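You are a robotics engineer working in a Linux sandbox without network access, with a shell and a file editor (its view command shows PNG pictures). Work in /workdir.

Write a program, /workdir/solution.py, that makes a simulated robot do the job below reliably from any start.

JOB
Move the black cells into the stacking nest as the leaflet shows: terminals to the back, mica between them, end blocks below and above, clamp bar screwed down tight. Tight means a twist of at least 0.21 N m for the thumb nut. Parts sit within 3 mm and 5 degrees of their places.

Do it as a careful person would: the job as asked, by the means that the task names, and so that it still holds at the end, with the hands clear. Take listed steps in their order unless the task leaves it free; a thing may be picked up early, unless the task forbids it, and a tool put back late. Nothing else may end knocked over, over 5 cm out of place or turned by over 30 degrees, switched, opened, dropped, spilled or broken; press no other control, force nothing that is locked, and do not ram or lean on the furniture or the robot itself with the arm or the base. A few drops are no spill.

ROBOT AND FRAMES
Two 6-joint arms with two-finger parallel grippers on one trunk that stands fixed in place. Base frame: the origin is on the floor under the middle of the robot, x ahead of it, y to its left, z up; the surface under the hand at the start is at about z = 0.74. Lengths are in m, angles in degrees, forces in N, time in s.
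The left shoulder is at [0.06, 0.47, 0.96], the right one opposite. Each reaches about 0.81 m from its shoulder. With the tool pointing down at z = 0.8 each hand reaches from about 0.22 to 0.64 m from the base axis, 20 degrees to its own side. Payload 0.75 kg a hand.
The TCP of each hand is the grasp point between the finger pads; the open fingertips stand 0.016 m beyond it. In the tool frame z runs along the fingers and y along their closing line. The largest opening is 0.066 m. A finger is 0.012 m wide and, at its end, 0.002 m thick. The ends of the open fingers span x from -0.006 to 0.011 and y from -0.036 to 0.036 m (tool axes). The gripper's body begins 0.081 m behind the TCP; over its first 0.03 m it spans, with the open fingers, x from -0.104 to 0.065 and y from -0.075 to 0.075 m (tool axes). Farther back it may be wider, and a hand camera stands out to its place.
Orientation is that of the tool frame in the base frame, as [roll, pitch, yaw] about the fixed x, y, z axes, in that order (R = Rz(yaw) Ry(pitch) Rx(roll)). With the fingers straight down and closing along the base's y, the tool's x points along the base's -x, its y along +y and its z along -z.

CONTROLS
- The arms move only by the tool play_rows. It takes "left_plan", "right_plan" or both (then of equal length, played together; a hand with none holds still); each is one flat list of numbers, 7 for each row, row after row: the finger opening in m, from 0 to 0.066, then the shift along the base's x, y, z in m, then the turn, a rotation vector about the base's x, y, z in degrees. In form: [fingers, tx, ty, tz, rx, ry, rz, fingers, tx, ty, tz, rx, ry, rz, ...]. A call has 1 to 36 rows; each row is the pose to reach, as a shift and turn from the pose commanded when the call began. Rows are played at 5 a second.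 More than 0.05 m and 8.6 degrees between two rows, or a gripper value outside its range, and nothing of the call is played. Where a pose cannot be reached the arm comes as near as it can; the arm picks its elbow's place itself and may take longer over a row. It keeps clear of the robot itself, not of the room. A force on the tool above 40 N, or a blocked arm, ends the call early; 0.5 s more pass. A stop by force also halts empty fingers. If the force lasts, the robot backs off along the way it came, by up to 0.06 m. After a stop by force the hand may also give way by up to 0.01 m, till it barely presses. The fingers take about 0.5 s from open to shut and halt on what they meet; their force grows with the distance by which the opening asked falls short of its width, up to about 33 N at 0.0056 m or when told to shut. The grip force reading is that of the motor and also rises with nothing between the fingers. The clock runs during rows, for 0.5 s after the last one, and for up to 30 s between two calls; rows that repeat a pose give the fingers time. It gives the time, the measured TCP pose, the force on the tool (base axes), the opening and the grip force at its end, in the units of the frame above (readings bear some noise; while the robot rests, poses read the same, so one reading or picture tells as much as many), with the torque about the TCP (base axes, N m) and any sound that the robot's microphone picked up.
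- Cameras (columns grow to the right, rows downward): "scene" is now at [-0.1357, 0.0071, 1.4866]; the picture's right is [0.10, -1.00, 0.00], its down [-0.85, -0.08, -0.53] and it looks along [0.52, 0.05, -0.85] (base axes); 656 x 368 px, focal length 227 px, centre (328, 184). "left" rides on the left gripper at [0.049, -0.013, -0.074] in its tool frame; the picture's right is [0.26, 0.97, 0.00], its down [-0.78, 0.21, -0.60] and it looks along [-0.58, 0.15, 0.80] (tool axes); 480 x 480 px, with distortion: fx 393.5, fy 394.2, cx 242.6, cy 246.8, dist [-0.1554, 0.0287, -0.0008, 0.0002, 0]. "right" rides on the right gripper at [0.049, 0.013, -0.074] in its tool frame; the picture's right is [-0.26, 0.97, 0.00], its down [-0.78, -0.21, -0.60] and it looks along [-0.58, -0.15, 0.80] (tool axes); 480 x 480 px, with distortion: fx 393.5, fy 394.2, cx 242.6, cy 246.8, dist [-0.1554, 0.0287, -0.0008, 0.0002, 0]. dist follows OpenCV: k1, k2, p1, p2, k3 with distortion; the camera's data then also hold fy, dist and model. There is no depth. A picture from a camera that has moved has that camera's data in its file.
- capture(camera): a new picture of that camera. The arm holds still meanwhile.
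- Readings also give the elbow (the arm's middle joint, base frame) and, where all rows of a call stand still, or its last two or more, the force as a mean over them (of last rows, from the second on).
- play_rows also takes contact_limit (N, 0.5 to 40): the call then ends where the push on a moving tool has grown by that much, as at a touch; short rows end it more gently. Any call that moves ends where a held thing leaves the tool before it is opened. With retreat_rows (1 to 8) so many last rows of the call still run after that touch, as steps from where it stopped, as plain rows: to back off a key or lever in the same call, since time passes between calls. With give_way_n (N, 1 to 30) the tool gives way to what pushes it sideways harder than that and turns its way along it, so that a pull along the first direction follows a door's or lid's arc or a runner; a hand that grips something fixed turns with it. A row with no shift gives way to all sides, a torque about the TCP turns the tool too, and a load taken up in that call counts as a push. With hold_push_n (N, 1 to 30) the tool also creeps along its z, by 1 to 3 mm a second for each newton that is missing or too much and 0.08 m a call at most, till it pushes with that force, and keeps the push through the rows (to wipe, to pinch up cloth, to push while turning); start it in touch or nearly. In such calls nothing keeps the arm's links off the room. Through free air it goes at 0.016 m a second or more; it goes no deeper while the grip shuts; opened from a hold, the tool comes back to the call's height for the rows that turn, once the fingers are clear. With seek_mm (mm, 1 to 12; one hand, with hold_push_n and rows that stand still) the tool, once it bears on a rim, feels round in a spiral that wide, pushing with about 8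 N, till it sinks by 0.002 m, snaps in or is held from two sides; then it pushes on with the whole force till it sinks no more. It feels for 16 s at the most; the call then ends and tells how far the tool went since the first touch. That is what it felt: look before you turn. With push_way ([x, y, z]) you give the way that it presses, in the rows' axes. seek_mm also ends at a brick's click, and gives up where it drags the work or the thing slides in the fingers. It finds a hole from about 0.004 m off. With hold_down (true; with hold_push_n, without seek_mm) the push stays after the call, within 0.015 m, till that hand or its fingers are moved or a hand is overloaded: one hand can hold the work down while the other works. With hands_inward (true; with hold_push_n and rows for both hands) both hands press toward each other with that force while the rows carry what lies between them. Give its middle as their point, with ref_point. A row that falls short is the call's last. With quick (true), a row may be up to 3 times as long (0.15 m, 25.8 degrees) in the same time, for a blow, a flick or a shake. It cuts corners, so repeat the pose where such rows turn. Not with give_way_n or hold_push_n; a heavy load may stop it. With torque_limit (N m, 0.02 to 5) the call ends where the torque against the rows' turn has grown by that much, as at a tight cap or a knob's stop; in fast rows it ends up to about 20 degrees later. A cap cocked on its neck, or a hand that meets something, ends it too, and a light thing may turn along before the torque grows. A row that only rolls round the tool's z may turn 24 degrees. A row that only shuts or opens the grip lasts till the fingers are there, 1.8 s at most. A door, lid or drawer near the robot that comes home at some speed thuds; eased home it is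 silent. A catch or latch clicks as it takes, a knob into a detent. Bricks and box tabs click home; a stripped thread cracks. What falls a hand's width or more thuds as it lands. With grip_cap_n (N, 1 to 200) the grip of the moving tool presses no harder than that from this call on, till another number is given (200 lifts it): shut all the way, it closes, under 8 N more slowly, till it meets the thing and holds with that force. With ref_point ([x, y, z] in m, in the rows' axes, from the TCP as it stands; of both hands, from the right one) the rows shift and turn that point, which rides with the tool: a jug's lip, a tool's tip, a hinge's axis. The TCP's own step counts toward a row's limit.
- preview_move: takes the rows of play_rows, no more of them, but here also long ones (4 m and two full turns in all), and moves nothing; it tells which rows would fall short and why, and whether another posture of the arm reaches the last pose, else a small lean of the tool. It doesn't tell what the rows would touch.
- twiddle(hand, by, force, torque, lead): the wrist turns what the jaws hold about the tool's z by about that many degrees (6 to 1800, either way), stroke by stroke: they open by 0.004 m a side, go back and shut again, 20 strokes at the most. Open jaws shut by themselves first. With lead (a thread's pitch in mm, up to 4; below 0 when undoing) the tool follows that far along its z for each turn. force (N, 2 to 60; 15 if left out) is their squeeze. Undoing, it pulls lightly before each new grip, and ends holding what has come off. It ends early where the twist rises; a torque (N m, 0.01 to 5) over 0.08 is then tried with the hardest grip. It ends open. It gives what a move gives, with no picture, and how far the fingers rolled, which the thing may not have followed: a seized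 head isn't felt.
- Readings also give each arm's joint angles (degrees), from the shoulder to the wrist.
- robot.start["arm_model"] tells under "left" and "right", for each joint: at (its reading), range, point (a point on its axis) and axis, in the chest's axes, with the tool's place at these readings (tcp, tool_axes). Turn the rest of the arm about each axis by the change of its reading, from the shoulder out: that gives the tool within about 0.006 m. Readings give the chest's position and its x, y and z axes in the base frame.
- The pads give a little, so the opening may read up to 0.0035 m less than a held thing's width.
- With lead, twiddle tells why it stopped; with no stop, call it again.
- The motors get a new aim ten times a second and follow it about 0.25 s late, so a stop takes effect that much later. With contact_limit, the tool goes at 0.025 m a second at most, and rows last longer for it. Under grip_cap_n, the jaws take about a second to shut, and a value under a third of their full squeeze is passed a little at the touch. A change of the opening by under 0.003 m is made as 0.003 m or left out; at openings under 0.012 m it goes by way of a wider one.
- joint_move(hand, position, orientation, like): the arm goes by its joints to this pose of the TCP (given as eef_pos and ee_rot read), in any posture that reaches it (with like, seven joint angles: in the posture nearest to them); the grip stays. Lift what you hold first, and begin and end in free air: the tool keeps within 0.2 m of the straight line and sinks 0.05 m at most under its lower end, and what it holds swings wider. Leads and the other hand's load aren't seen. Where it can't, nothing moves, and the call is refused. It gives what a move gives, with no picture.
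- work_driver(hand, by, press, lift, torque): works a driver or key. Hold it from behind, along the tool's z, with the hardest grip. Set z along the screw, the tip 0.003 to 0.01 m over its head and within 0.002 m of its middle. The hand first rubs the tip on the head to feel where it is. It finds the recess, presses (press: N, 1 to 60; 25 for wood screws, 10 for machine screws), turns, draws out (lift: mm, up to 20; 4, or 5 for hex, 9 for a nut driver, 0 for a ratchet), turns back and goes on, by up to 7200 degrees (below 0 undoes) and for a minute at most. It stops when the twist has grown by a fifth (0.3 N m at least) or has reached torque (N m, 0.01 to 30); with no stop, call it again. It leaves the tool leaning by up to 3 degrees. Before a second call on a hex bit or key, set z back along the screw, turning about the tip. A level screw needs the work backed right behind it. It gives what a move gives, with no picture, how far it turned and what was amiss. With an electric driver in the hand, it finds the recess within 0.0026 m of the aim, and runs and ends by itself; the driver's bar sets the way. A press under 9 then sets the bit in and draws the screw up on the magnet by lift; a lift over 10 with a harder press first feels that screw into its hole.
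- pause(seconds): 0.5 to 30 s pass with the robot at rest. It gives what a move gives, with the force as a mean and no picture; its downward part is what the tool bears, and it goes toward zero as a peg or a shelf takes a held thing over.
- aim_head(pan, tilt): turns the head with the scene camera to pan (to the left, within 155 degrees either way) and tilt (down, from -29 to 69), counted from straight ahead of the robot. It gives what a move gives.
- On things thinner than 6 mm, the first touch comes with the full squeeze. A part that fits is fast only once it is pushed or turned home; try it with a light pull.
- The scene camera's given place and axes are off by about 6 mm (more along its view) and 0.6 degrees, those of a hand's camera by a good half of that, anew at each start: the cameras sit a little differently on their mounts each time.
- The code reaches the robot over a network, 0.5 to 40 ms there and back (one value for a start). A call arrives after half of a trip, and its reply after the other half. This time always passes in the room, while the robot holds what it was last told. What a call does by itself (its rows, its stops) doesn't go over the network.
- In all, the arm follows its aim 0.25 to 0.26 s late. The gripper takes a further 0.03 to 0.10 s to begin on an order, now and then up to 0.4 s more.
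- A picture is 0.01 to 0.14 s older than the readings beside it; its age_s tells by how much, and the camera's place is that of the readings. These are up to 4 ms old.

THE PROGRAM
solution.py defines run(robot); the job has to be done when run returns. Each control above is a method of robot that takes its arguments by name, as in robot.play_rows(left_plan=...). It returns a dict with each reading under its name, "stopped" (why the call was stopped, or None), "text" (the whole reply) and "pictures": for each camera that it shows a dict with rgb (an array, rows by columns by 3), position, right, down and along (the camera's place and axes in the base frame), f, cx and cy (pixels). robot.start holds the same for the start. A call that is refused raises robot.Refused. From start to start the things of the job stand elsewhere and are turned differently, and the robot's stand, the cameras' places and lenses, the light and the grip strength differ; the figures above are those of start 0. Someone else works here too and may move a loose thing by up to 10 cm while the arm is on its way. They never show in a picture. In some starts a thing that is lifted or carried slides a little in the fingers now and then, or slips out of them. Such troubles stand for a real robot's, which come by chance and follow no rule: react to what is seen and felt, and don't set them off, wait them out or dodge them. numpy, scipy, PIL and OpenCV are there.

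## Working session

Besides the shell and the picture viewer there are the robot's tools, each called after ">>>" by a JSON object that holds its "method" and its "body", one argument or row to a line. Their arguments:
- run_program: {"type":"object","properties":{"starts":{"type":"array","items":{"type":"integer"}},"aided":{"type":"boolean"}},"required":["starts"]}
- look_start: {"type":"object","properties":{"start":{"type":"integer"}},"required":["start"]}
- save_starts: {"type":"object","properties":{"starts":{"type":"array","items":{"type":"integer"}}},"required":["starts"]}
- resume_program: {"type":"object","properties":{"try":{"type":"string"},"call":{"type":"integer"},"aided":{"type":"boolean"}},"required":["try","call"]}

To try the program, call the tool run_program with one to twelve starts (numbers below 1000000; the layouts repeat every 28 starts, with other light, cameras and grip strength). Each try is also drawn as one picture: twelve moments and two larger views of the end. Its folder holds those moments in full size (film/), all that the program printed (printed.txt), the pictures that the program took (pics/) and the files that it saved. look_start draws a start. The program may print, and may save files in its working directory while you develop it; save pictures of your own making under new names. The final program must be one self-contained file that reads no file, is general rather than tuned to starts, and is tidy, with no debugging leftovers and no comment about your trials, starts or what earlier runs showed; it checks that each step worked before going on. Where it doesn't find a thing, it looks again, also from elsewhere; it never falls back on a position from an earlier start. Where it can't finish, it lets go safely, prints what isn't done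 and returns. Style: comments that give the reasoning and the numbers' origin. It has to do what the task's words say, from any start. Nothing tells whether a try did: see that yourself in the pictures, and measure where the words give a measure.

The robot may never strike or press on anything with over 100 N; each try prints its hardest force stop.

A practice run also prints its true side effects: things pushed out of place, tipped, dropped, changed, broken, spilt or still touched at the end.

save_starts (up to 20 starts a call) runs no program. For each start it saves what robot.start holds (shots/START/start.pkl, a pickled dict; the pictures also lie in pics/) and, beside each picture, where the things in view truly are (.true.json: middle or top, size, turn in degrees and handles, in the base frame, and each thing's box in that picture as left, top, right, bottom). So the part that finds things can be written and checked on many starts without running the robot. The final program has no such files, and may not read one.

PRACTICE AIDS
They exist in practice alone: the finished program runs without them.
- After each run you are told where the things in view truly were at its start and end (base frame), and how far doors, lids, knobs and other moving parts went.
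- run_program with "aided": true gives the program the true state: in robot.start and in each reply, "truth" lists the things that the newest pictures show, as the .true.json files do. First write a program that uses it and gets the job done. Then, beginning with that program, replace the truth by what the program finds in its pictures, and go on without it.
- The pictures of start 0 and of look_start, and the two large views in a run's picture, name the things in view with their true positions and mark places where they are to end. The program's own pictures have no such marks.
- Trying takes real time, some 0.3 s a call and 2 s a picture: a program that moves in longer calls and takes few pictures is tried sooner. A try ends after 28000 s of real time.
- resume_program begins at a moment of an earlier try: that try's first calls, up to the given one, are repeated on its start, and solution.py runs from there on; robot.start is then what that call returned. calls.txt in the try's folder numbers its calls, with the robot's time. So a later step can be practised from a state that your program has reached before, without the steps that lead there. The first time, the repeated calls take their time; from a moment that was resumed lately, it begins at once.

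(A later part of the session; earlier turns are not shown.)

```bash
cd /workdir && cat src/a_head.py src/c_shapes.py src/f_bench.py
```

```text
"""Stack six cells with mica and end blocks in the stacking nest and clamp them."""
import itertools

import cv2
import numpy as np
from scipy.linalg import block_diag
from scipy.ndimage import maximum_filter
from scipy.optimize import linprog
from scipy.spatial import ConvexHull
from scipy.spatial.transform import Rotation

# ---------------------------------------------------------------------------
# Poses are 4 x 4 matrices. Lengths are in m, angles in degrees.
# ---------------------------------------------------------------------------
MM = 0.001


def pose(p=(0, 0, 0), R=None):
    T = np.eye(4)
    T[:3, 3] = p
    if R is not None:
        T[:3, :3] = R
    return T


def shift(x=0.0, y=0.0, z=0.0):
    return pose((x, y, z))


def turn(axis, degrees):
    c, s = np.cos(np.radians(degrees)), np.sin(np.radians(degrees))
    i, j = {"x": (1, 2), "y": (2, 0), "z": (0, 1)}[axis]
    T = np.eye(4)
    T[i, i], T[i, j], T[j, i], T[j, j] = c, -s, s, c
    return T


def inv(T):
    return pose(-T[:3, :3].T @ T[:3, 3], T[:3, :3].T)


def apply(T, points):
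    return np.asarray(points, float) @ T[:3, :3].T + T[:3, 3]


def nudged(T, step):
    """T shifted by step[:3] and turned about its own origin by step[3:] (rad, outer axes)."""
    return pose(T[:3, 3] + step[:3], cv2.Rodrigues(np.array(step[3:], float))[0] @ T[:3, :3])


def between(A, B):
    """The step for which nudged(A, step) is B."""
    return np.r_[B[:3, 3] - A[:3, 3], Rotation.from_matrix(B[:3, :3] @ A[:3, :3].T).as_rotvec()]


def about(point, T):
    """The motion T, made about a point in place of the origin."""
    return pose(point) @ T @ pose(-np.asarray(point))


def bearing(way):
    return np.degrees(np.arctan2(way[1], way[0]))


def heading(T):
    return bearing(T[:, 0])


def upright(T):
    return pose(T[:3, 3]) @ turn("z", heading(T))


def wrap(degrees, period=360.0):
    return (degrees + period / 2) % period - period / 2


def spread(mm, degrees):
    """Standard deviations of a pose, as a step."""
    return np.r_[np.broadcast_to(mm, 3) * MM, np.radians(np.broadcast_to(degrees, 3))]


def raised(T, height):
    return shift(z=height) @ T


# ---------------------------------------------------------------------------
# Shapes, in mm, as measured in close pictures. The bench frame has its origin
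# on the bench under the nest's middle, x to the back and y to the left. A part
# has its origin in its middle, x across it (a cell's terminals at +x), y along.
# ---------------------------------------------------------------------------
BENCH_Z = 0.74
NEST_FLOOR = 22 * MM
GUIDE_Y, GUIDE_TOP = 63.4 * MM, 151 * MM    # where the corner guides begin, and their height
STUD_Y, STUD_TOP = 97 * MM, 171 * MM
RAILS = (-160, -260, -335, -435)
POCKETS = [(x, y) for y in (207, 380) for x in (-97, -7, 83)]
SIZE = {kind: np.array(size) * MM for kind, size in {
    "block": (52, 148, 12), "cell": (52, 148, 14), "mica": (52, 148, 3), "bar": (24, 220, 12),
    "nut": (30, 30, 18)}.items()}
STACK = ["block"] + ["cell", "mica"] * 5 + ["cell", "block"]


def fixture_solids():
    """Nest, feed plate with its pockets, and rails."""
    solids = [box((-69, 69), (-121, 123), (0, 8.6), "grey"), box((-152, 129), (123, 462), (0, 8.6), "grey"),
              box((-55, 55), (-117, 117), (8.6, 22.2), "metal")]
    for sx, sy in itertools.product((-1, 1), repeat=2):
        # A corner guide: two liners that leave 54 x 150 mm and flare at the top, a post and its gusset.
        side = [(x, y, z) for y in (63.4, 79.5) for x, z in ((27, 22), (32.2, 22), (32.2, 150.7), (30, 150.7), (27, 144))]
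        end = [(x, y, z) for x in (16.4, 26.5) for y, z in ((74.7, 22), (79.8, 22), (79.8, 150.7), (77.6, 150.7), (74.7, 144))]
        post = list(itertools.product((32.2, 38.3), (63.5, 79.2), (22, 147.2)))
        gusset = [(x, y, z) for y in (69, 74) for x, z in ((38.3, 22), (53.8, 22), (38.3, 85))]
        solids += [Solid(np.array(points) * (sx, sy, 1) * MM, stuff)
                   for points, stuff in ((side, "black"), (end, "black"), (post, "orange"), (gusset, "orange"))]
    for y in (-96.9, 96.9):
        solids += [cylinder(0, y, 8.5, (22, 144.3), "metal"), cylinder(0, y, 3.7, (144.3, 171), "metal")]
    for (x, y), s in itertools.product(POCKETS, (-1, 1)):
        solids += [box((x - 21.8, x + 21.2), (y + s * 52.8, y + s * 79.5), (8.6, 16), "orange"),
                   box((x - 21.8, x + 21.2), (y + s * 75.9, y + s * 79.5), (16, 20), "orange")]
    return solids + [box((-169.5, 144.5), (y - 4.5, y + 4.5), (0, 10), "metal") for y in RAILS]


FIXTURE = fixture_solids()
BENCH = [box((-220, 280), (-520, 520), (-30, -4), "green", False)]     # drawn low, so as not to hide a part fitted too low
SOLIDS = {
    "cell": [box((-26, 26), (-74, 74), (-7, 7), "black"), box((-18.4, 8.3), (-35.3, 35.3), (6, 7.1), "white"),
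             box((17, 27), (30, 54), (-7, 7.1), "red"), box((17, 27), (-54, -30), (-7, 7.1), "white"),
             box((-26.2, -25), (-72, 72), (-5.5, 5.5), "grey")],
    "mica": [box((-26, 26), (-74, 74), (-1.5, 1.5), "tan")],
    "block": [box((-26, 26), (-74, 74), (-6, 6), "metal")],
    "bar": [box((-12, 12), (-110, 110), (-6, 6), "orange")]
           + [cylinder(0, y, 4.6, (5, 6.05), "bore", sides=12) for y in (-96.9, 96.9)],
    "nut": [cylinder(0, 0, 15, (-4.5, 9), "black"), cylinder(0, 0, 8.5, (-9, -4.5), "black")],
}


def finger_solids(opening):
    """The fingers in the tool's frame. They taper to their ends; farther up they only hide the view."""
    end = [(x, y, 15.7) for x in (-1, 9) for y in (0, 1.5)]
    middle = [(-14.9, 3.6, -25), (-14.9, 19, -25), (17, 5, -25), (17, 19.6, -25)]
    root = [(x, y, -42) for x in (-21.5, 21.5) for y in (5, 26)] + [(x, y, -72) for x in (-19, 19) for y in (7, 26)]
    return [Solid((np.array(points) * MM + (0, opening / 2, 0)) * (1, s, 1), "finger", outline)
            for s in (-1, 1) for points, outline in ((end + middle, True), (middle + root, False))]


# ---------------------------------------------------------------------------
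# The bench with what is known to lie on it.
# ---------------------------------------------------------------------------
ROUGHLY = spread([6, 6, 1.5], [2, 2, 5])                # how well a part's pose is known from afar
AMPLE = 36 * MM                                         # room on the way: a stretched arm sags by 20 mm as it sets off


class Part:
    def __init__(self, kind, T, sd):
        self.kind, self.size = kind, SIZE[kind]
        self.T, self.sd = T, sd         # in the base frame; while it is held, in the tool's
        self.placed = self.tight = False
        self.tried = []                 # the arms and grips that it has been taken by
        self.taken_at = None            # the tool's pose when it gripped the part
        self.seen, self.share = 0, 0.0  # how it showed in the last picture, see Thing

    @property
    def boxes(self):
        if self.kind == "nut":          # four strips make an octagon
            return Boxes([turn("z", yaw) for yaw in (0, 45, 90, 135)], [self.size * (0.5, 0.2, 0.5)] * 4)
        return Boxes(np.eye(4), self.size / 2)


class Bench:
    def __init__(self, robot):
        self.robot = robot
        self.arms = [Arm(robot, "left"), Arm(robot, "right")]
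        self.T, self.parts, self.backdrop = None, [], Boxes()

    def lying(self):
        return [part for part in self.parts if all(part is not arm.held for arm in self.arms)]

    def loose(self, kind=None):
        return [part for part in self.parts if not part.placed and kind in (None, part.kind)]

    def obstacles(self, *without, fixed=True):
        return sum((part.boxes.at(part.T) for part in self.lying() if part not in without),
                   (FIXTURE_BOXES + self.backdrop).at(self.T) + DECK if fixed and self.T is not None else Boxes())

    def in_the_nest(self, part):
        return (abs(apply(inv(self.T), part.T[:3, 3])[:2]) < (55 * MM, 115 * MM)).all()

    def resting(self, part, T):
        """The pose in which the part would lie at T's place and heading: its middle as low as what is under it allows."""
        T, support = upright(T), self.obstacles(part, fixed=False) + FIXTURE_BOXES.at(self.T)
        grid = np.array([(x, y, 0) for x in np.linspace(-0.5, 0.5, 14) for y in np.linspace(-0.47, 0.47, 25)]) * part.size
        if part.kind == "nut":          # it stands on its boss
            T[2, 3] = np.median(support.top(apply(T, grid / 2))) + part.size[2] / 2
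            return T
        under = support.top(apply(T, grid))
        # The underside is the plane over all these points that is lowest in the middle.
        z, a, b = linprog([1, 0, 0], -np.c_[np.ones(len(grid)), grid[:, :2]], -under, bounds=(None, None)).x
        T[2, 3] = z + part.size[2] / 2 * np.sqrt(1 + a * a + b * b)
        return T @ turn("y", -np.degrees(np.arctan(a))) @ turn("x", np.degrees(np.arctan(b)))

    def room(self, arm, q, obstacles, opening, far=0.03):
        """The least distance of the arm from the obstacles, for rows of angles."""
        tool, link, forearm = arm.links(q)
        fingers, body = finger_boxes(opening), body_boxes(arm.side)
        return np.min([gaps(tool, fingers, obstacles, far) + 3 * MM,        # their boxes are ample
                       gaps(tool, body, obstacles, far), gaps(link, LINK_BOXES, obstacles, far),
                       gaps(forearm, FOREARM_BOXES, obstacles, far),
                       gaps(forward(arm.shoulder, q)[0], fingers + body, DECK, far)], 0)    # the robot goes by its readings

    def ways_to_lie(self, part, T):
        """The poses in which the part may rest about there: near an edge it may have tipped or not."""
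        ways = []
        for x, y in ((0, 0), (7, 0), (-7, 0), (0, 7), (0, -7)):
            way = self.resting(part, shift(x * MM, y * MM) @ T)
            way[:2, 3] = T[:2, 3]
            if all(abs(between(way, other) / spread(3, 3)).max() > 1 for other in ways):
                ways.append(way)
        return ways + [way @ turn("z", 180) for way in ways if part.kind == "cell"]

    def match(self, view, n, guesses, reach, spares=(), slides=False):
        """Fit the view's thing n from each guess of a pose and spread, and keep the best; spares serve where none fits well.

        slides: it is long, so that its sides also fit where it has shifted along them."""
        best, most = view.things[n], -np.inf

        def attempt(T, sd, reach, handicap):
            nonlocal best, most
            view.things[n] = thing = Thing(best.solids, T, sd, best.rides)
            view.search(reach, (-6, -3, 0, 3, 6), thing)
            view.fit(thing)
            merit = view.merit(thing)
            say('     guess', thing.matched, thing.seen, merit, u(between(guesses[0][0], thing.T))) if VERBOSE else 0  # DEV
            if merit > most + (3 + 0.05 * best.seen) * handicap:    # earlier guesses are likelier
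                best, most = thing, merit
            view.things[n] = best

        for T, sd in guesses:
            attempt(T, sd, reach, 1)
        for T, sd in spares:
            if best.share <= 0.72:
                attempt(T, sd, reach, 2.5)
        ends = view.ends_fit(n, best.T) if slides else np.inf
        if ends < 4:
            shifted = [best.T @ shift(y=y * MM) for y in sorted(range(-100, 101, 2), key=abs)]
            fits = [view.ends_fit(n, T) for T in shifted]
            SLID.append((ends, max(fits), sorted(range(-100, 101, 2), key=abs)[np.argmax(fits)]))  # DEV
            if max(fits) >= 4:          # the more of its ends is amiss, the more readily it is taken to have shifted
                attempt(shifted[np.argmax(fits)], spread(2, 1), 3, max(1 + ends / 5, 0))

    def guesses(self, arm, part, unsure):
        """Likely poses of a part with their spreads, and less likely ones."""
        loosely = spread(5, 6)
        if part is not arm.held:
            likely = [(T, ROUGHLY) for T in self.ways_to_lie(part, part.T)] if unsure else [(part.T, part.sd)]
            return likely, [] if part.placed else [(part.T, spread(8, 10))]
        # The pads turn a part square and push it to the middle. It slips most easily by turning about the closing line.
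        across = part.T[:3, 0] * np.sign(part.T[1, 0])
        square = about(TIP, pose(R=Rotation.align_vectors([(0, 1, 0)], [across])[0].as_matrix())) @ part.T
        square[1, 3] = 0
        likely = ([(square, spread(3, 4)), (part.T, spread(3, 4))] if unsure
                  else [(part.T, spread(0.3, 0.25)), (part.T, spread(2, [1, 3, 1]))])
        slipped = [about(TIP, turn("y", angle)) @ square for angle in (0, 8, -8, 18, -18, 30, -30, 45, -45, 65, -65)]
        slipped[3:3] = [square @ shift(y=y * MM) for y in (12, -12)]
        return likely, [(T, loosely) for T in slipped]

    def look(self, arm, focus=None, unsure=False):
        """Take a picture with the arm's camera and correct the poses of the tool and of the parts in view.

        The part in focus is searched for more widely; unsure: it may also lie in another way than was thought."""
        calibrate = not arm.calibrated and not arm.held
        debug_before(self, arm, focus, unsure, calibrate)  # DEV
        picture = Picture(self.robot.capture(camera=arm.name)["pictures"][arm.name])
        arm.read = picture.T @ inv(arm.told_mount)
        arm.q = backward(arm.shoulder, arm.read)[0]
        doubt, slopes = arm.expect()
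        parts = self.lying() + [arm.held] * (arm.held is not None)
        view = View(picture, [Thing(SOLIDS[part.kind], part.T, part.sd, part is arm.held) for part in parts]
                    + [Thing(finger_solids(arm.opening), np.eye(4), rides=True), Thing(BENCH + FIXTURE, self.T)],
                    arm.tool, arm.mount, doubt)
        if np.degrees(np.sqrt(doubt.diagonal()[3:].max())) > 1.5:
            view.search(70, (-8, -4, 0, 4, 8), width=5)
        view.search(21, (-2, 0, 2))
        if calibrate:                   # the search only shifts the picture, so several depths are tried
            self.match(view, len(parts), [(pose(arm.mount[:3, 2] * depth * MM), spread(3, 0.2)) for depth in (0, -4, 4, -8, 8)], 33)
        if focus:
            likely, spares = self.guesses(arm, focus, unsure)
            self.match(view, parts.index(focus), likely, 45 if unsure else 24, spares,
                       slides=focus.kind != "nut" and not focus.placed)
        view.fit()
        if calibrate:                   # the fingers are where the tool is: what differs is the camera's place
            fingers = view.things[len(parts)]
            view.mount, view.tool, fingers.T = inv(fingers.T) @ arm.mount, view.tool @ fingers.T, np.eye(4)
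            arm.mount, arm.calibrated = view.mount, fingers.share > 0.88    # less means that a finger's edge is missed
        arm.learn(view, slopes)
        for part, thing in zip(parts, view.things):
            part.seen, part.share = thing.seen, thing.share
            near = np.linalg.norm(view.relative(thing)[:3, 3]) < 0.42      # from farther off a fit is no better than ROUGHLY
            if thing.share > (0.45 if part is focus else 0.6) and (near or part is focus):
                part.T, part.sd = thing.T, np.maximum(thing.sd_left, spread(1, 0.7))
        debug_view(self, arm, view, focus and view.things[parts.index(focus)])  # DEV
        return view

    def travel(self, arm, goal, opening=None):
        """Go to a true pose: straight up as far as needed, across by the joints, straight down."""
        obstacles, start = self.obstacles(), arm.tool
        wide = max(arm.opening, opening or 0)

        def room(q):
            held = gaps(arm.links(q)[0], arm.held.boxes.at(arm.held.T), obstacles, AMPLE) if arm.held else 1.0
            return np.minimum(self.room(arm, q, obstacles, wide, AMPLE), held)

        ends = room(np.vstack([arm.q, arm.angles(goal)]))
        for height in min(start[2, 3], goal[2, 3]) + np.arange(0, 0.36, 0.02):
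            a, b = (raised(T, max(0, height - T[2, 3])) for T in (start, goal))
            up = arm.line(a, start)
            down = np.vstack([arm.line(b, goal)[::-1], arm.angles(goal)])
            count = int(abs(down[0] - up[-1]).max() / 1.5) + 2
            across = np.linspace(up[-1], down[0], count)
            # Near its ends the way may be as tight as the ends are; farther off it needs ample room.
            tcp = arm.links(across)[0][:, :3, 3]
            need = np.minimum(AMPLE, np.minimum(ends[0] + 0.6 * np.linalg.norm(tcp - start[:3, 3], axis=1),
                                                ends[1] + 0.5 * np.linalg.norm(tcp - goal[:3, 3], axis=1)))
            if ((room(across) >= need - MM).all() and room(up).min() >= min(ends[0], 4 * MM) - 2 * MM
                    and room(down).min() >= min(ends[1], 4 * MM) - 2 * MM):
                stopped = arm.follow(np.vstack([up, across, down]), opening)
                if stopped:
                    raise Trouble(f"the {arm.name} arm was stopped on its way: {stopped}")
                return
        raise Trouble(f"no free way for the {arm.name} arm")

    def rise(self, arm, height):
        """Go up, and a little aside where that gives more room: a hand that rubs on a guide jams if it is pulled straight up."""
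        obstacles, best = self.obstacles(), (-np.inf, None)
        for x, y in itertools.product((0, -5 * MM, 5 * MM), repeat=2):
            aside = shift(x, y, min(height, 20 * MM)) @ arm.tool
            path = np.vstack([arm.line(aside), arm.line(raised(aside, max(height - 20 * MM, 0)), aside)])
            room = np.minimum(self.room(arm, path, obstacles, arm.opening), 9 * MM)
            if arm.held:
                room = np.minimum(room, gaps(arm.links(path)[0], arm.held.boxes.at(arm.held.T), obstacles) + 8 * MM)
            best = max(best, (room.mean() - 0.2 * np.hypot(x, y), path), key=lambda pair: pair[0])
        return arm.follow(best[1], pace=0.5, free=False)

    def park(self, arm):
        """Fold the arm at its own side, out of the other's way and of the head camera's view."""
        if not arm.parked:
            self.travel(arm, arm.links(np.array([5 * arm.side, -5, 105, 0, 80, 0]))[0][0])
            arm.parked = True

    def go_and_see(self, arm, point, focus=None):
        """Look at a point, clear of the fingers, from as upright a pose as the arm reaches. Returns the view, or None."""
        for lean, distance in itertools.product(range(-10, 56, 5), (0.32, 0.38)):
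            R = (turn("z", bearing(point - arm.shoulder)) @ turn("y", 180 - lean))[:3, :3]
            T = pose(point - R @ (arm.mount[:3, 3] + distance * np.array([-0.38, 0, 0.92])), R)
            q = arm.angles(T)
            if ((q > LOWEST + 20) & (q < HIGHEST - 10)).all() and self.room(arm, q, self.obstacles(), 0.066)[0] > 25 * MM:
                self.use(arm)
                self.travel(arm, T, 0.066)
                return self.look(arm, focus, focus is not None)
        return None

    def use(self, arm):
        """Make way for this arm."""
        for other in self.arms:
            if other is not arm:
                self.park(other)
```

```bash
cd /workdir && cat src/e_arm.py src/j_job.py dev.py debug.py
```

```text
# ---------------------------------------------------------------------------
# An arm: where it truly is, and how to bring it somewhere in spite of friction.
# ---------------------------------------------------------------------------
class Trouble(Exception):
    """A step didn't work out."""


class Arm:
    # The true angles (degrees) and the shoulder's place (m) differ from the readings by a part
    # that lasts through a start and one that changes with posture and load: their spreads.
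    LASTING = np.r_[1.0, 1.5, 2.0, 3.0, 3.0, 4.0, 12 * MM, 12 * MM, 8 * MM]
    CHANGING = np.r_[0.15, 0.3, 0.4, 0.7, 0.7, 0.7, np.full(3, 1 * MM)]
    STILL = np.array([0.04, 0.12, 0.2, 0.15, 0.2, 0.15])    # a joint this near to its goal is left alone

    def __init__(self, robot, name):
        self.robot, self.name = robot, name
        self.side = 1 if name == "left" else -1
        self.shoulder = np.array([0.06, 0.47 * self.side, 0.96])
        self.error = np.zeros(18)
        self.doubt = np.diag(np.r_[self.LASTING, self.CHANGING] ** 2)
        # Friction and weight keep each joint off its aim: in row 0 when it has turned backward,
        # in row 1 when forward. These are learnt: slowly for all postures, quickly for the present one.
        self.usual_lag = np.array([[0.15, 0.45, 0.75, 0.15, 0.15, 0.2], [-0.15, 0.1, 0.0, -0.2, -0.2, -0.1]])
        self.local_lag = np.zeros((2, 6))
        self.note(robot.start)
        self.anchor(np.full(6, -1))
        self.q_looked = self.q
        self.asked = self.opening
        self.told_mount = inv(self.read) @ Picture(robot.start["pictures"][name]).T
        self.mount, self.calibrated = self.told_mount, False
        self.held, self.parked = None, False

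    def note(self, reply):
        self.reply = reply
        self.read = pose(reply[self.name + "_eef_pos"],
                         Rotation.from_euler("xyz", reply[self.name + "_ee_rot"], degrees=True).as_matrix())
        self.q = backward(self.shoulder, self.read)[0]
        self.opening = reply[self.name + "_opening"]
        self.borne = reply[self.name + "_contact_force"][2]     # how hard something holds the tool up

    def links(self, q, error=None):
        error = self.error[:9] + self.error[9:] if error is None else error
        return forward(self.shoulder + error[6:], q + error[:6])

    @property
    def tool(self):
        """The tool's true pose, as well as it is known."""
        return self.links(self.q)[0][0]

    def angles(self, T, straightest=0.0):
        """The readings at which the tool truly is at these poses."""
        error = self.error[:9] + self.error[9:]
        return backward(self.shoulder + error[6:], T, straightest + error[2]) - error[:6]

    def expect(self):
        """The covariance of the tool's true pose before a new picture, and its slopes by the errors."""
        kept = 0.985 * np.exp(-np.linalg.norm(self.q - self.q_looked) / 100)
        keep = np.r_[np.ones(9), np.full(9, kept)]
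        self.error, self.q_looked = self.error * keep, self.q
        self.doubt = self.doubt * np.outer(keep, keep) + np.diag(np.r_[np.zeros(9), (1 - kept ** 2) * self.CHANGING ** 2])
        error, here = self.error[:9] + self.error[9:], self.tool
        slopes = np.array([between(here, self.links(self.q, error + 1e-3 * d)[0][0]) / 1e-3 for d in np.eye(9)]).T
        slopes = np.c_[slopes, slopes]
        return slopes @ self.doubt @ slopes.T, slopes

    def learn(self, view, slopes):
        """Correct the errors by the tool's pose as a picture gave it (a Kalman step)."""
        gain = self.doubt @ slopes.T @ np.linalg.inv(view.doubt)
        for _ in range(2):
            self.error = self.error + gain @ between(self.tool, view.tool)
        self.doubt = self.doubt - gain @ (view.doubt - view.doubt_left) @ gain.T

    def lengths(self, path, mm, degrees):
        """How many rows of that length the steps between rows of angles take."""
        tools = forward(self.shoulder, path)[0]
        steps = np.array([between(a, b) for a, b in zip(tools, tools[1:])]) / spread(mm, degrees)
        return np.maximum(np.linalg.norm(steps.reshape(-1, 2, 3), axis=2).max(1), abs(np.diff(path, axis=0)).max(1) / degrees)

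    def play(self, aims, opening, **options):
        """Play rows of aimed angles, split where they are near the robot's limits. Returns why it stopped, or None."""
        path = np.vstack([self.aim, aims])
        lengths = self.lengths(path, 45, 8) / (3 if options.get("quick") else 1)
        aims = np.vstack([np.linspace(a, b, int(length) + 2)[1:] for a, b, length in zip(path, aims, lengths)])
        for some in np.array_split(aims, (len(aims) - 1) // 36 + 1):
            start = forward(self.shoulder, self.aim)[0][0]
            rows = [np.r_[np.clip(opening, 0, 0.066), between(start, T) / spread(1000, 1)] for T in forward(self.shoulder, some)[0]]
            self.note(self.robot.play_rows(**{self.name + "_plan": np.ravel(rows).tolist()}, **options))
            self.aim, self.asked, self.parked = some[-1], opening, False
            if self.reply["stopped"]:
                return self.reply["stopped"]
        return None

    def lag(self, q, way):
        """Each joint's lag at these angles, after turning backward (0), forward (1) or in an unknown way (-1)."""
        tool = forward(self.shoulder, q * (0, 1, 1, 1, 1, 1))[0][0]
        load = np.sin(np.radians(q[1])) + 0.62 * np.sin(np.radians(q[1] + q[2])) + 0.2 * tool[0, 2]
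        lags = self.usual_lag + self.local_lag
        lags[:, 1] += np.array([1.25, 0.3]) * load      # the shoulder's friction grows with the arm's leverage
        return np.where(way < 0, lags.mean(0), lags[way, np.arange(6)])

    def follow(self, path, opening=None, pace=1.0, free=True, **options):
        """Go through these rows of angles, easing in and out. free: nothing is expected to hold the tool back."""
        path = np.vstack([self.q, np.clip(path, LOWEST, HIGHEST)])
        done = np.r_[0, np.cumsum(self.lengths(path, 25 * pace, 7 * pace) + 1e-6)]
        count = int(np.ceil(done[-1] + min(2, done[-1])))
        speed = np.minimum(np.minimum(np.arange(count) + 1, count - np.arange(count)), 3)
        goals = np.array([np.interp(np.cumsum(speed) / speed.sum() * done[-1], done, joint) for joint in path.T]).T
        self.local_lag *= np.exp(-(abs(np.diff(path, axis=0)).sum(0) / 5) ** 2)
        aims, aim, at, way = [], self.aim, self.q, np.full(6, -1)
        for goal in goals:
            moves = (abs(goal - at) > self.STILL) | ((way >= 0) & ((goal > at) == way))
            way = np.where(moves, goal > at, way)
            aim, at = np.where(moves, goal - self.lag(goal, way), aim), np.where(moves, goal, at)
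            aims.append(aim)
        aims = np.maximum(aims + aims[-1:], LOWEST - 1)
        stopped = self.play(aims, self.asked if opening is None else opening, **options)
        if not stopped and abs(self.q - goals[-1]).max() > 12:
            stopped = "it fell short"
        LOG.append(dict(arm=self.name, goal=goals[-1], aim=self.aim, q=self.q, way=way, start=path[0], free=free, stopped=stopped, t=self.reply['t'], held=self.held and self.held.kind, force=self.reply[self.name+'_contact_force']))  # DEV
        if stopped:
            say('STOP', force(self))  # DEV
            self.anchor(way)
        elif free or self.borne < 6:
            moved = np.flatnonzero(way >= 0)
            surprise = np.clip(self.q - self.aim - self.lag(self.q, way), -1, 1)[moved]
            self.usual_lag[way[moved], moved] += 0.2 * surprise * free
            self.local_lag[way[moved], moved] += 0.5 * surprise
        return stopped

    def anchor(self, way):
        """At the start and after a stop the robot's aim isn't known; a move by joints to the very spot sets it.

        High over the bench that move also turns the wrist back, should the robot have flipped it."""
        self.aim = np.clip(self.q - self.lag(self.q, way), LOWEST, HIGHEST)
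        T = forward(self.shoulder, self.aim)[0][0]
        like = list(self.reply[self.name + "_joint angles"])
        if T[2, 3] > BENCH_Z + 0.22:
            like = like[:4] + self.aim[3:].tolist()
        try:
            self.note(self.robot.joint_move(hand=self.name, position=T[:3, 3].tolist(), like=like,
                                            orientation=Rotation.from_matrix(T[:3, :3]).as_euler("xyz", degrees=True).tolist()))
        except self.robot.Refused:      # then the aim is about where the arm stopped
            self.aim = self.q

    def line(self, goal, start=None):
        """Rows of angles along the straight way to a true pose; where that is out of reach, the tool falls short."""
        start = self.tool if start is None else start
        step = between(start, goal)
        count = int(np.abs(step / spread(8, 3)).max()) + 1
        return self.angles([nudged(start, step * (i + 1) / count) for i in range(count)], LOWEST[2] + 1)

    def move(self, goal, **options):
        return self.follow(self.line(goal), **options)

    def settle(self, goal, within, **options):
        """Move, up to three times, until the tool is within these bounds of a true pose. Returns why it stopped, or None."""
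        for _ in range(3):
            stopped = (abs(between(self.tool, goal)) > within).any() and self.move(goal, **options)
            if stopped:
                return stopped
        return None

    def fingers(self, opening, rows=2):
        if self.play(np.array([self.aim] * rows), opening):
            self.anchor(np.full(6, -1))


# ---------------------------------------------------------------------------
# The job, in the leaflet's order.
# ---------------------------------------------------------------------------
def seats(bench):
    """Each part's kind and the pose in which it is let go."""
    kinds = STACK + ["bar"]
    tops = NEST_FLOOR + np.cumsum([SIZE[kind][2] for kind in kinds])
    return ([(kind, bench.T @ shift(z=top - SIZE[kind][2] / 2)) for kind, top in zip(kinds, tops)]
            + [("nut", bench.T @ shift(0, y, NUT_SET)) for y in (STUD_Y, -STUD_Y)])


def next_seat(bench, kind):
    return [seat for other, seat in seats(bench) if other == kind][sum(p.placed and p.kind == kind for p in bench.parts)]


def sits(part, kind, seat):
    """Whether the part is in this seat. Guides and studs hold it much closer than a picture tells."""
    if kind == "nut":                   # it may be anywhere on the thread
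        seat = raised(seat, np.clip(part.T[2, 3] - seat[2, 3], NUT_HOME - NUT_SET, 0))
    steps = [between(seat @ turn("z", yaw), part.T) / spread([4, 4, 4.5], [6, 6, 10]) for yaw in TURNS[kind]]
    return part.kind == kind and abs(np.array(steps)).max(1).min() < 1


def bring(bench, parts, to_seat=True):
    """Bring one of these like parts to its seat, laying it down on the way where that is needed; or only lay it down."""
    kind = parts[0].kind
    seat = next_seat(bench, kind)
    for tries in range(4):
        plan = Plan(bench, kind, seat)
        arm = take(bench, plan, parts)
        part = arm.held
        if to_seat:
            set_in(bench, plan, arm, tries)
        if not arm.held:
            if (part.share < 0.45 or not sits(part, kind, seat)) and not look_closely(bench, part):
                raise Trouble(f"the {kind} doesn't show in its seat")
            part.placed = sits(part, kind, seat)
        else:
            lay_down(bench, plan, arm)
        if part.placed or not to_seat:
            return
        parts = [part]
    raise Trouble(f"the {kind} didn't get to its seat")


def next_step(bench):
    """Do what comes next, by what is known of the bench. Returns False when nothing is left to do."""
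    places = seats(bench)
    placed = [part for part in bench.parts if part.placed]
    slack = [part for part in placed if part.kind == "nut" and not part.tight]
    if slack:
        screw_down(bench, slack[0])
        return True
    if len(placed) == len(places):
        return False
    kind, seat = places[len(placed)]
    for part in bench.loose():
        if bench.in_the_nest(part):     # it has slipped, or was let go and hangs
            part.placed = look_closely(bench, part) and sits(part, kind, seat)
            if not part.placed:
                bring(bench, [part], part.kind == kind)
            return True
    # A nut behind the nest is only within reach over the empty nest, so it is brought to the front first.
    behind = [nut for nut in bench.loose("nut") if apply(inv(bench.T), nut.T[:3, 3])[0] > 0]
    if behind and not placed:
        bring(bench, behind, to_seat=False)
    elif bench.loose(kind):
        bring(bench, bench.loose(kind))
    else:
        raise Trouble(f"no {kind} is to be found")
    return True


def get_clear(bench):
    """After a trouble: rise, and lay down what is still held."""
    for arm in bench.arms:
        if arm.parked:
            continue
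        part = arm.held
        if not holds(arm):
            if part:
                arm.held, part.T = None, bench.resting(part, part.taken_at @ part.T)
            arm.fingers(max(arm.opening + 10 * MM, 40 * MM), 3)
        if bench.rise(arm, 40 * MM):    # the shoulder alone lifts the hand off whatever it rests on
            arm.follow([arm.q - (0, 3, 0, 0, 0, 0)], pace=0.5, free=False)
        if arm.held:
            look_at_held(bench, arm, unsure=True)
            lay_down(bench, Plan(bench, part.kind, next_seat(bench, part.kind)), arm)


def run(robot):
    robot = Counting(robot)  # DEV
    bench, troubles, shaken = Bench(robot), 0, False
    if RESUME: bench = restore(robot, RESUME)  # DEV
    while troubles < 25:
        try:
            if bench.T is None:
                find_bench(bench)
                find_parts(bench, anew=False)
            elif shaken:
                get_clear(bench)
                find_parts(bench, anew=True)
            shaken = False
            checkpoint(bench, str(sum(part.placed for part in bench.parts)))  # DEV
            if STOP(bench): break  # DEV
            if not next_step(bench):
                break
        except (Trouble, robot.Refused) as trouble:
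            print("Trouble:", trouble)
            troubles, shaken = troubles + 1, True
    dump()  # DEV
    try:
        if shaken and bench.T is not None:
            get_clear(bench)
        for arm in bench.arms:
            bench.park(arm)
    except (Trouble, robot.Refused) as trouble:
        print("Trouble:", trouble)
    left = [kind for kind, count in WANTED.items() if sum(part.kind == kind and part.placed for part in bench.parts) < count]
    if left or sum(part.tight for part in bench.parts) < 2:
        print("Not done: the nuts aren't both tight." + "".join(f" A {kind} isn't in place." for kind in left))
    else:
        print("Done: the stack is built and clamped.")
import pickle,json,sys,time,glob
for _f in sorted(glob.glob('/workdir/src/[a-z]_*.py'))+['/workdir/debug.py']: exec(compile(open(_f).read(),_f,'exec'))
from mont import mont
def toolpose(r,h): return pose(r[h+'_eef_pos'],Rotation.from_euler('xyz',r[h+'_ee_rot'],degrees=True).as_matrix())
class Fake:
    Refused=KeyError
    def joint_move(s,**k): raise KeyError
    def __init__(s,n): s.start=pickle.load(open(f'/workdir/shots/{n}/start.pkl','rb'))
def truths(n):
    TT={}
    for c in('scene','left','right'):
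        for t in json.load(open(f'/workdir/shots/{n}/pics/000_{c}.true.json'))['things']: TT[tuple(t['centre'])]=t
    return list(TT.values())
def truebench(n):
    B=Bench(Fake(n)); TT=truths(n)
    c=np.array([t['centre'] for t in TT if t['name']=='black cell']).mean(0)
    B.T=shift(round(c[0]+0.007,2),round(c[1]-0.2935,2),0.74)
    B.parts=[Part(KIND[t['name']],truthpose(t),spread([2,2,1],[1,1,2])) for t in TT]
    for p,t in zip(B.parts,TT):
        if t['tilt']>1: p.T=B.resting(p,p.T)
    return B
def loadpic(f):
    d=json.load(open(f[:-4]+'.json')); d['rgb']=cv2.imread(f)[:,:,::-1]; return d
class Replay:
    calls=0; start={}
    def __init__(s,f): s.f=f
    def capture(s,camera): return {'pictures':{camera:loadpic(s.f)}}
def relook(run,n):
    run=glob.glob(f'/workdir/runs/{run}*')[0]; before=pickle.load(open(run+'/log.pkl','rb'))[2]
    k=[b[0] for b in before].index(n); _,st,a,f,unsure,cal=before[k]
    pics=[p for p in sorted(glob.glob(run+'/pics/*.png'),key=lambda p:int(os.path.basename(p).split('_')[0])) if 'scene' not in p and '/000_' not in p]
    B=restore(Replay(pics[k]),st); B.arms[a].calibrated=not cal; return B,B.look(B.arms[a],None if f is None else B.parts[f],unsure)


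# ---- development aids (not part of the final program) ----
import pickle, time, os
np.set_printoptions(linewidth=200, suppress=True, precision=1)
LOG, SHOTS, SLID, RESUME, VERBOSE = [], [], [], None, False
def STOP(B): return max(a.reply['t'] for a in B.arms) > 3600
KIND = {'black cell': 'cell', 'mica strip': 'mica', 'end block': 'block', 'clamp bar': 'bar', 'thumb nut': 'nut'}
def truthpose(t):
    T = pose(t['centre']) @ turn('z', t['yaw'] + 90)
    if t['name'] == 'black cell': T = T @ shift(x=-0.002)
    if t['name'] == 'mica strip': T[2, 3] += 0.0005
    return T
def overlay(v, sc=1.0, gamma=0.7):
    im = (255 * (np.clip(v.picture.rgb[:, :, ::-1], 0, 255) / 255) ** gamma).astype(np.uint8)
    im = cv2.resize(im, None, fx=sc, fy=sc, interpolation=cv2.INTER_CUBIC)
    m = v.outlines(step=5.0)
    if len(m['uv']):
        tg, sure = v.find_edges(m, 3); ok = (np.linalg.norm(tg - m['uv'], axis=1) < 1.5) & (sure > 0.15)
        for p, o in zip((m['uv'] + .5) * sc - .5, ok): cv2.circle(im, (int(p[0] * 16), int(p[1] * 16)), 14, (255, 0, 0) if o else (255, 0, 255), -1, cv2.LINE_AA, 4)
    return np.ascontiguousarray(im[::-1, ::-1]) if v.picture.size[0] == v.picture.size[1] else im
def u(step): return step / spread(1, 1)
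def rel(B, T): return u(between(np.eye(4), inv(B.T) @ T))[:3].tolist().__class__(np.r_[(inv(B.T) @ T)[:3, 3] * 1000, Rotation.from_matrix((inv(B.T) @ T)[:3, :3]).as_euler('xyz', degrees=True)].round(1).tolist())
def describe(T, tool):
    G = inv(T) @ tool; a = Rotation.from_matrix(G[:3, :3] @ np.array([[0, 1, 0], [1, 0, 0], [0, 0, -1.]])).as_euler('xyz', degrees=True); tip = apply(G, TIP) * 1000
    return f'lean{-a[0]:.1f} tilt{a[1]:.1f} yaw{a[2]:.1f} x{tip[0]:.1f} al{tip[1]:.1f} d{tip[2]:.1f}'
def force(arm): return f"F{arm.reply[arm.name + '_contact_force']} T{arm.reply[arm.name + '_torque']} {arm.reply['stopped'] or ''}"
_print = print
def print(*a, **k):
    if os.getcwd() == '/workdir' or str(a[0]).startswith(('Trouble', 'Done', 'Not done')): _print(*[str(x)[:90] for x in a] if os.getcwd() != '/workdir' else a, **k)
    if os.getcwd() != '/workdir':
        with open('log.txt', 'a') as f: _print(*a, file=f)
def say(*a): print('   ', *a, flush=True)
def debug_view(bench, arm, view, f):
    n = len(SHOTS); SHOTS.append(dict(arm=arm and arm.name, tool=view.tool, expected=view.expected, mount=view.mount, doubt=view.doubt, calls=getattr(bench.robot, 'calls', 0),
                                      things=[(t.T, t.expected, t.sd, t.rides, t.seen, t.matched) for t in view.things]))
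    fx = view.things[-1]
    print(f"  look{n} c{getattr(bench.robot, 'calls', 0)} {arm.name if arm else 'scene'} fix {fx.matched}/{fx.seen} d={u(between(view.expected, view.tool))}", *([f"| {f.matched}/{f.seen} d={u(between(f.expected, f.T))}"] if f else []))
    if os.getcwd() == '/workdir': return
    im = overlay(view); cv2.putText(im, str(n), (5, 25), 0, 0.8, (0, 0, 255), 2)
    cv2.imwrite(f'v{n:03d}.jpg', im, [cv2.IMWRITE_JPEG_QUALITY, 85])
def dump():
    pickle.dump((LOG, SHOTS, BEFORE), open('log.pkl', 'wb'))
class Counting:
    def __init__(s, robot): s.robot, s.calls, s.start, s.Refused = robot, 0, robot.start, robot.Refused; s.truth = []
    def __getattr__(s, name):
        if name.startswith('__'): raise AttributeError(name)
        def call(**kw):
            s.calls += 1; r = getattr(s.robot, name)(**kw); s.last = r
            if name == 'capture' and 'truth' in r:
                TT = r['truth']; TT = TT['things'] if isinstance(TT, dict) else TT
                s.truth = [t for t in s.truth if t['centre'] not in [o['centre'] for o in TT]] + TT
            if 'sound' in r or 'heard' in r: print('  SOUND', r.get('sound'), r.get('heard'))
            return r
        return call
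def state(B):
    strip = lambda o: {k: v for k, v in vars(o).items() if k not in ('robot', 'reply', 'held')}
    return pickle.dumps(dict(T=B.T, back=(B.backdrop.T, B.backdrop.half), calls=B.robot.calls, arms=[strip(a) for a in B.arms], held=[B.parts.index(a.held) if a.held else None for a in B.arms], parts=[vars(p) for p in B.parts]))
BEFORE = []
def debug_before(B, arm, focus, unsure, calibrate): BEFORE.append((len(SHOTS), state(B), B.arms.index(arm), focus and B.parts.index(focus), unsure, calibrate))
def checkpoint(B, tag):
    c = B.robot.calls
    open(f'ck{c}.pkl', 'wb').write(state(B)); dump()
    print(f'CHECKPOINT {tag} call {c} t={B.arms[0].reply.get("t")},{B.arms[1].reply.get("t")} cpu={time.process_time():.0f}', flush=True)
def restore(robot, path):
    d = pickle.loads(open(path, 'rb').read() if isinstance(path, str) else path); B = Bench.__new__(Bench); B.robot = robot; B.T = d['T']; B.backdrop = Boxes(*d['back']); robot.calls = d['calls']; robot.last = robot.start
    B.parts, B.arms = [], []
    for v in d['parts']: p = Part.__new__(Part); p.tried = []; vars(p).update(v); B.parts.append(p)
    for v, h in zip(d['arms'], d['held']):
        a = Arm.__new__(Arm); a.calibrated = True; vars(a).update(v); a.robot = robot; a.held = None if h is None else B.parts[h]; B.arms.append(a)
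        if a.name + '_eef_pos' in robot.start: a.note(robot.start)
    return B
def setup(robot):
    B = Bench(robot); TT = robot.start['truth']; TT = TT['things'] if isinstance(TT, dict) else TT
    c = np.array([t['centre'] for t in TT if t['name'] == 'black cell']).mean(0)
    B.T = shift(round(c[0] + 0.007, 2), round(c[1] - 0.2935, 2), 0.74)
    B.parts = [Part(KIND[t['name']], truthpose(t), ROUGHLY) for t in TT]
    for p, t in zip(B.parts, TT):
        if t['tilt'] > 1: p.T = B.resting(p, p.T)
    return B
```

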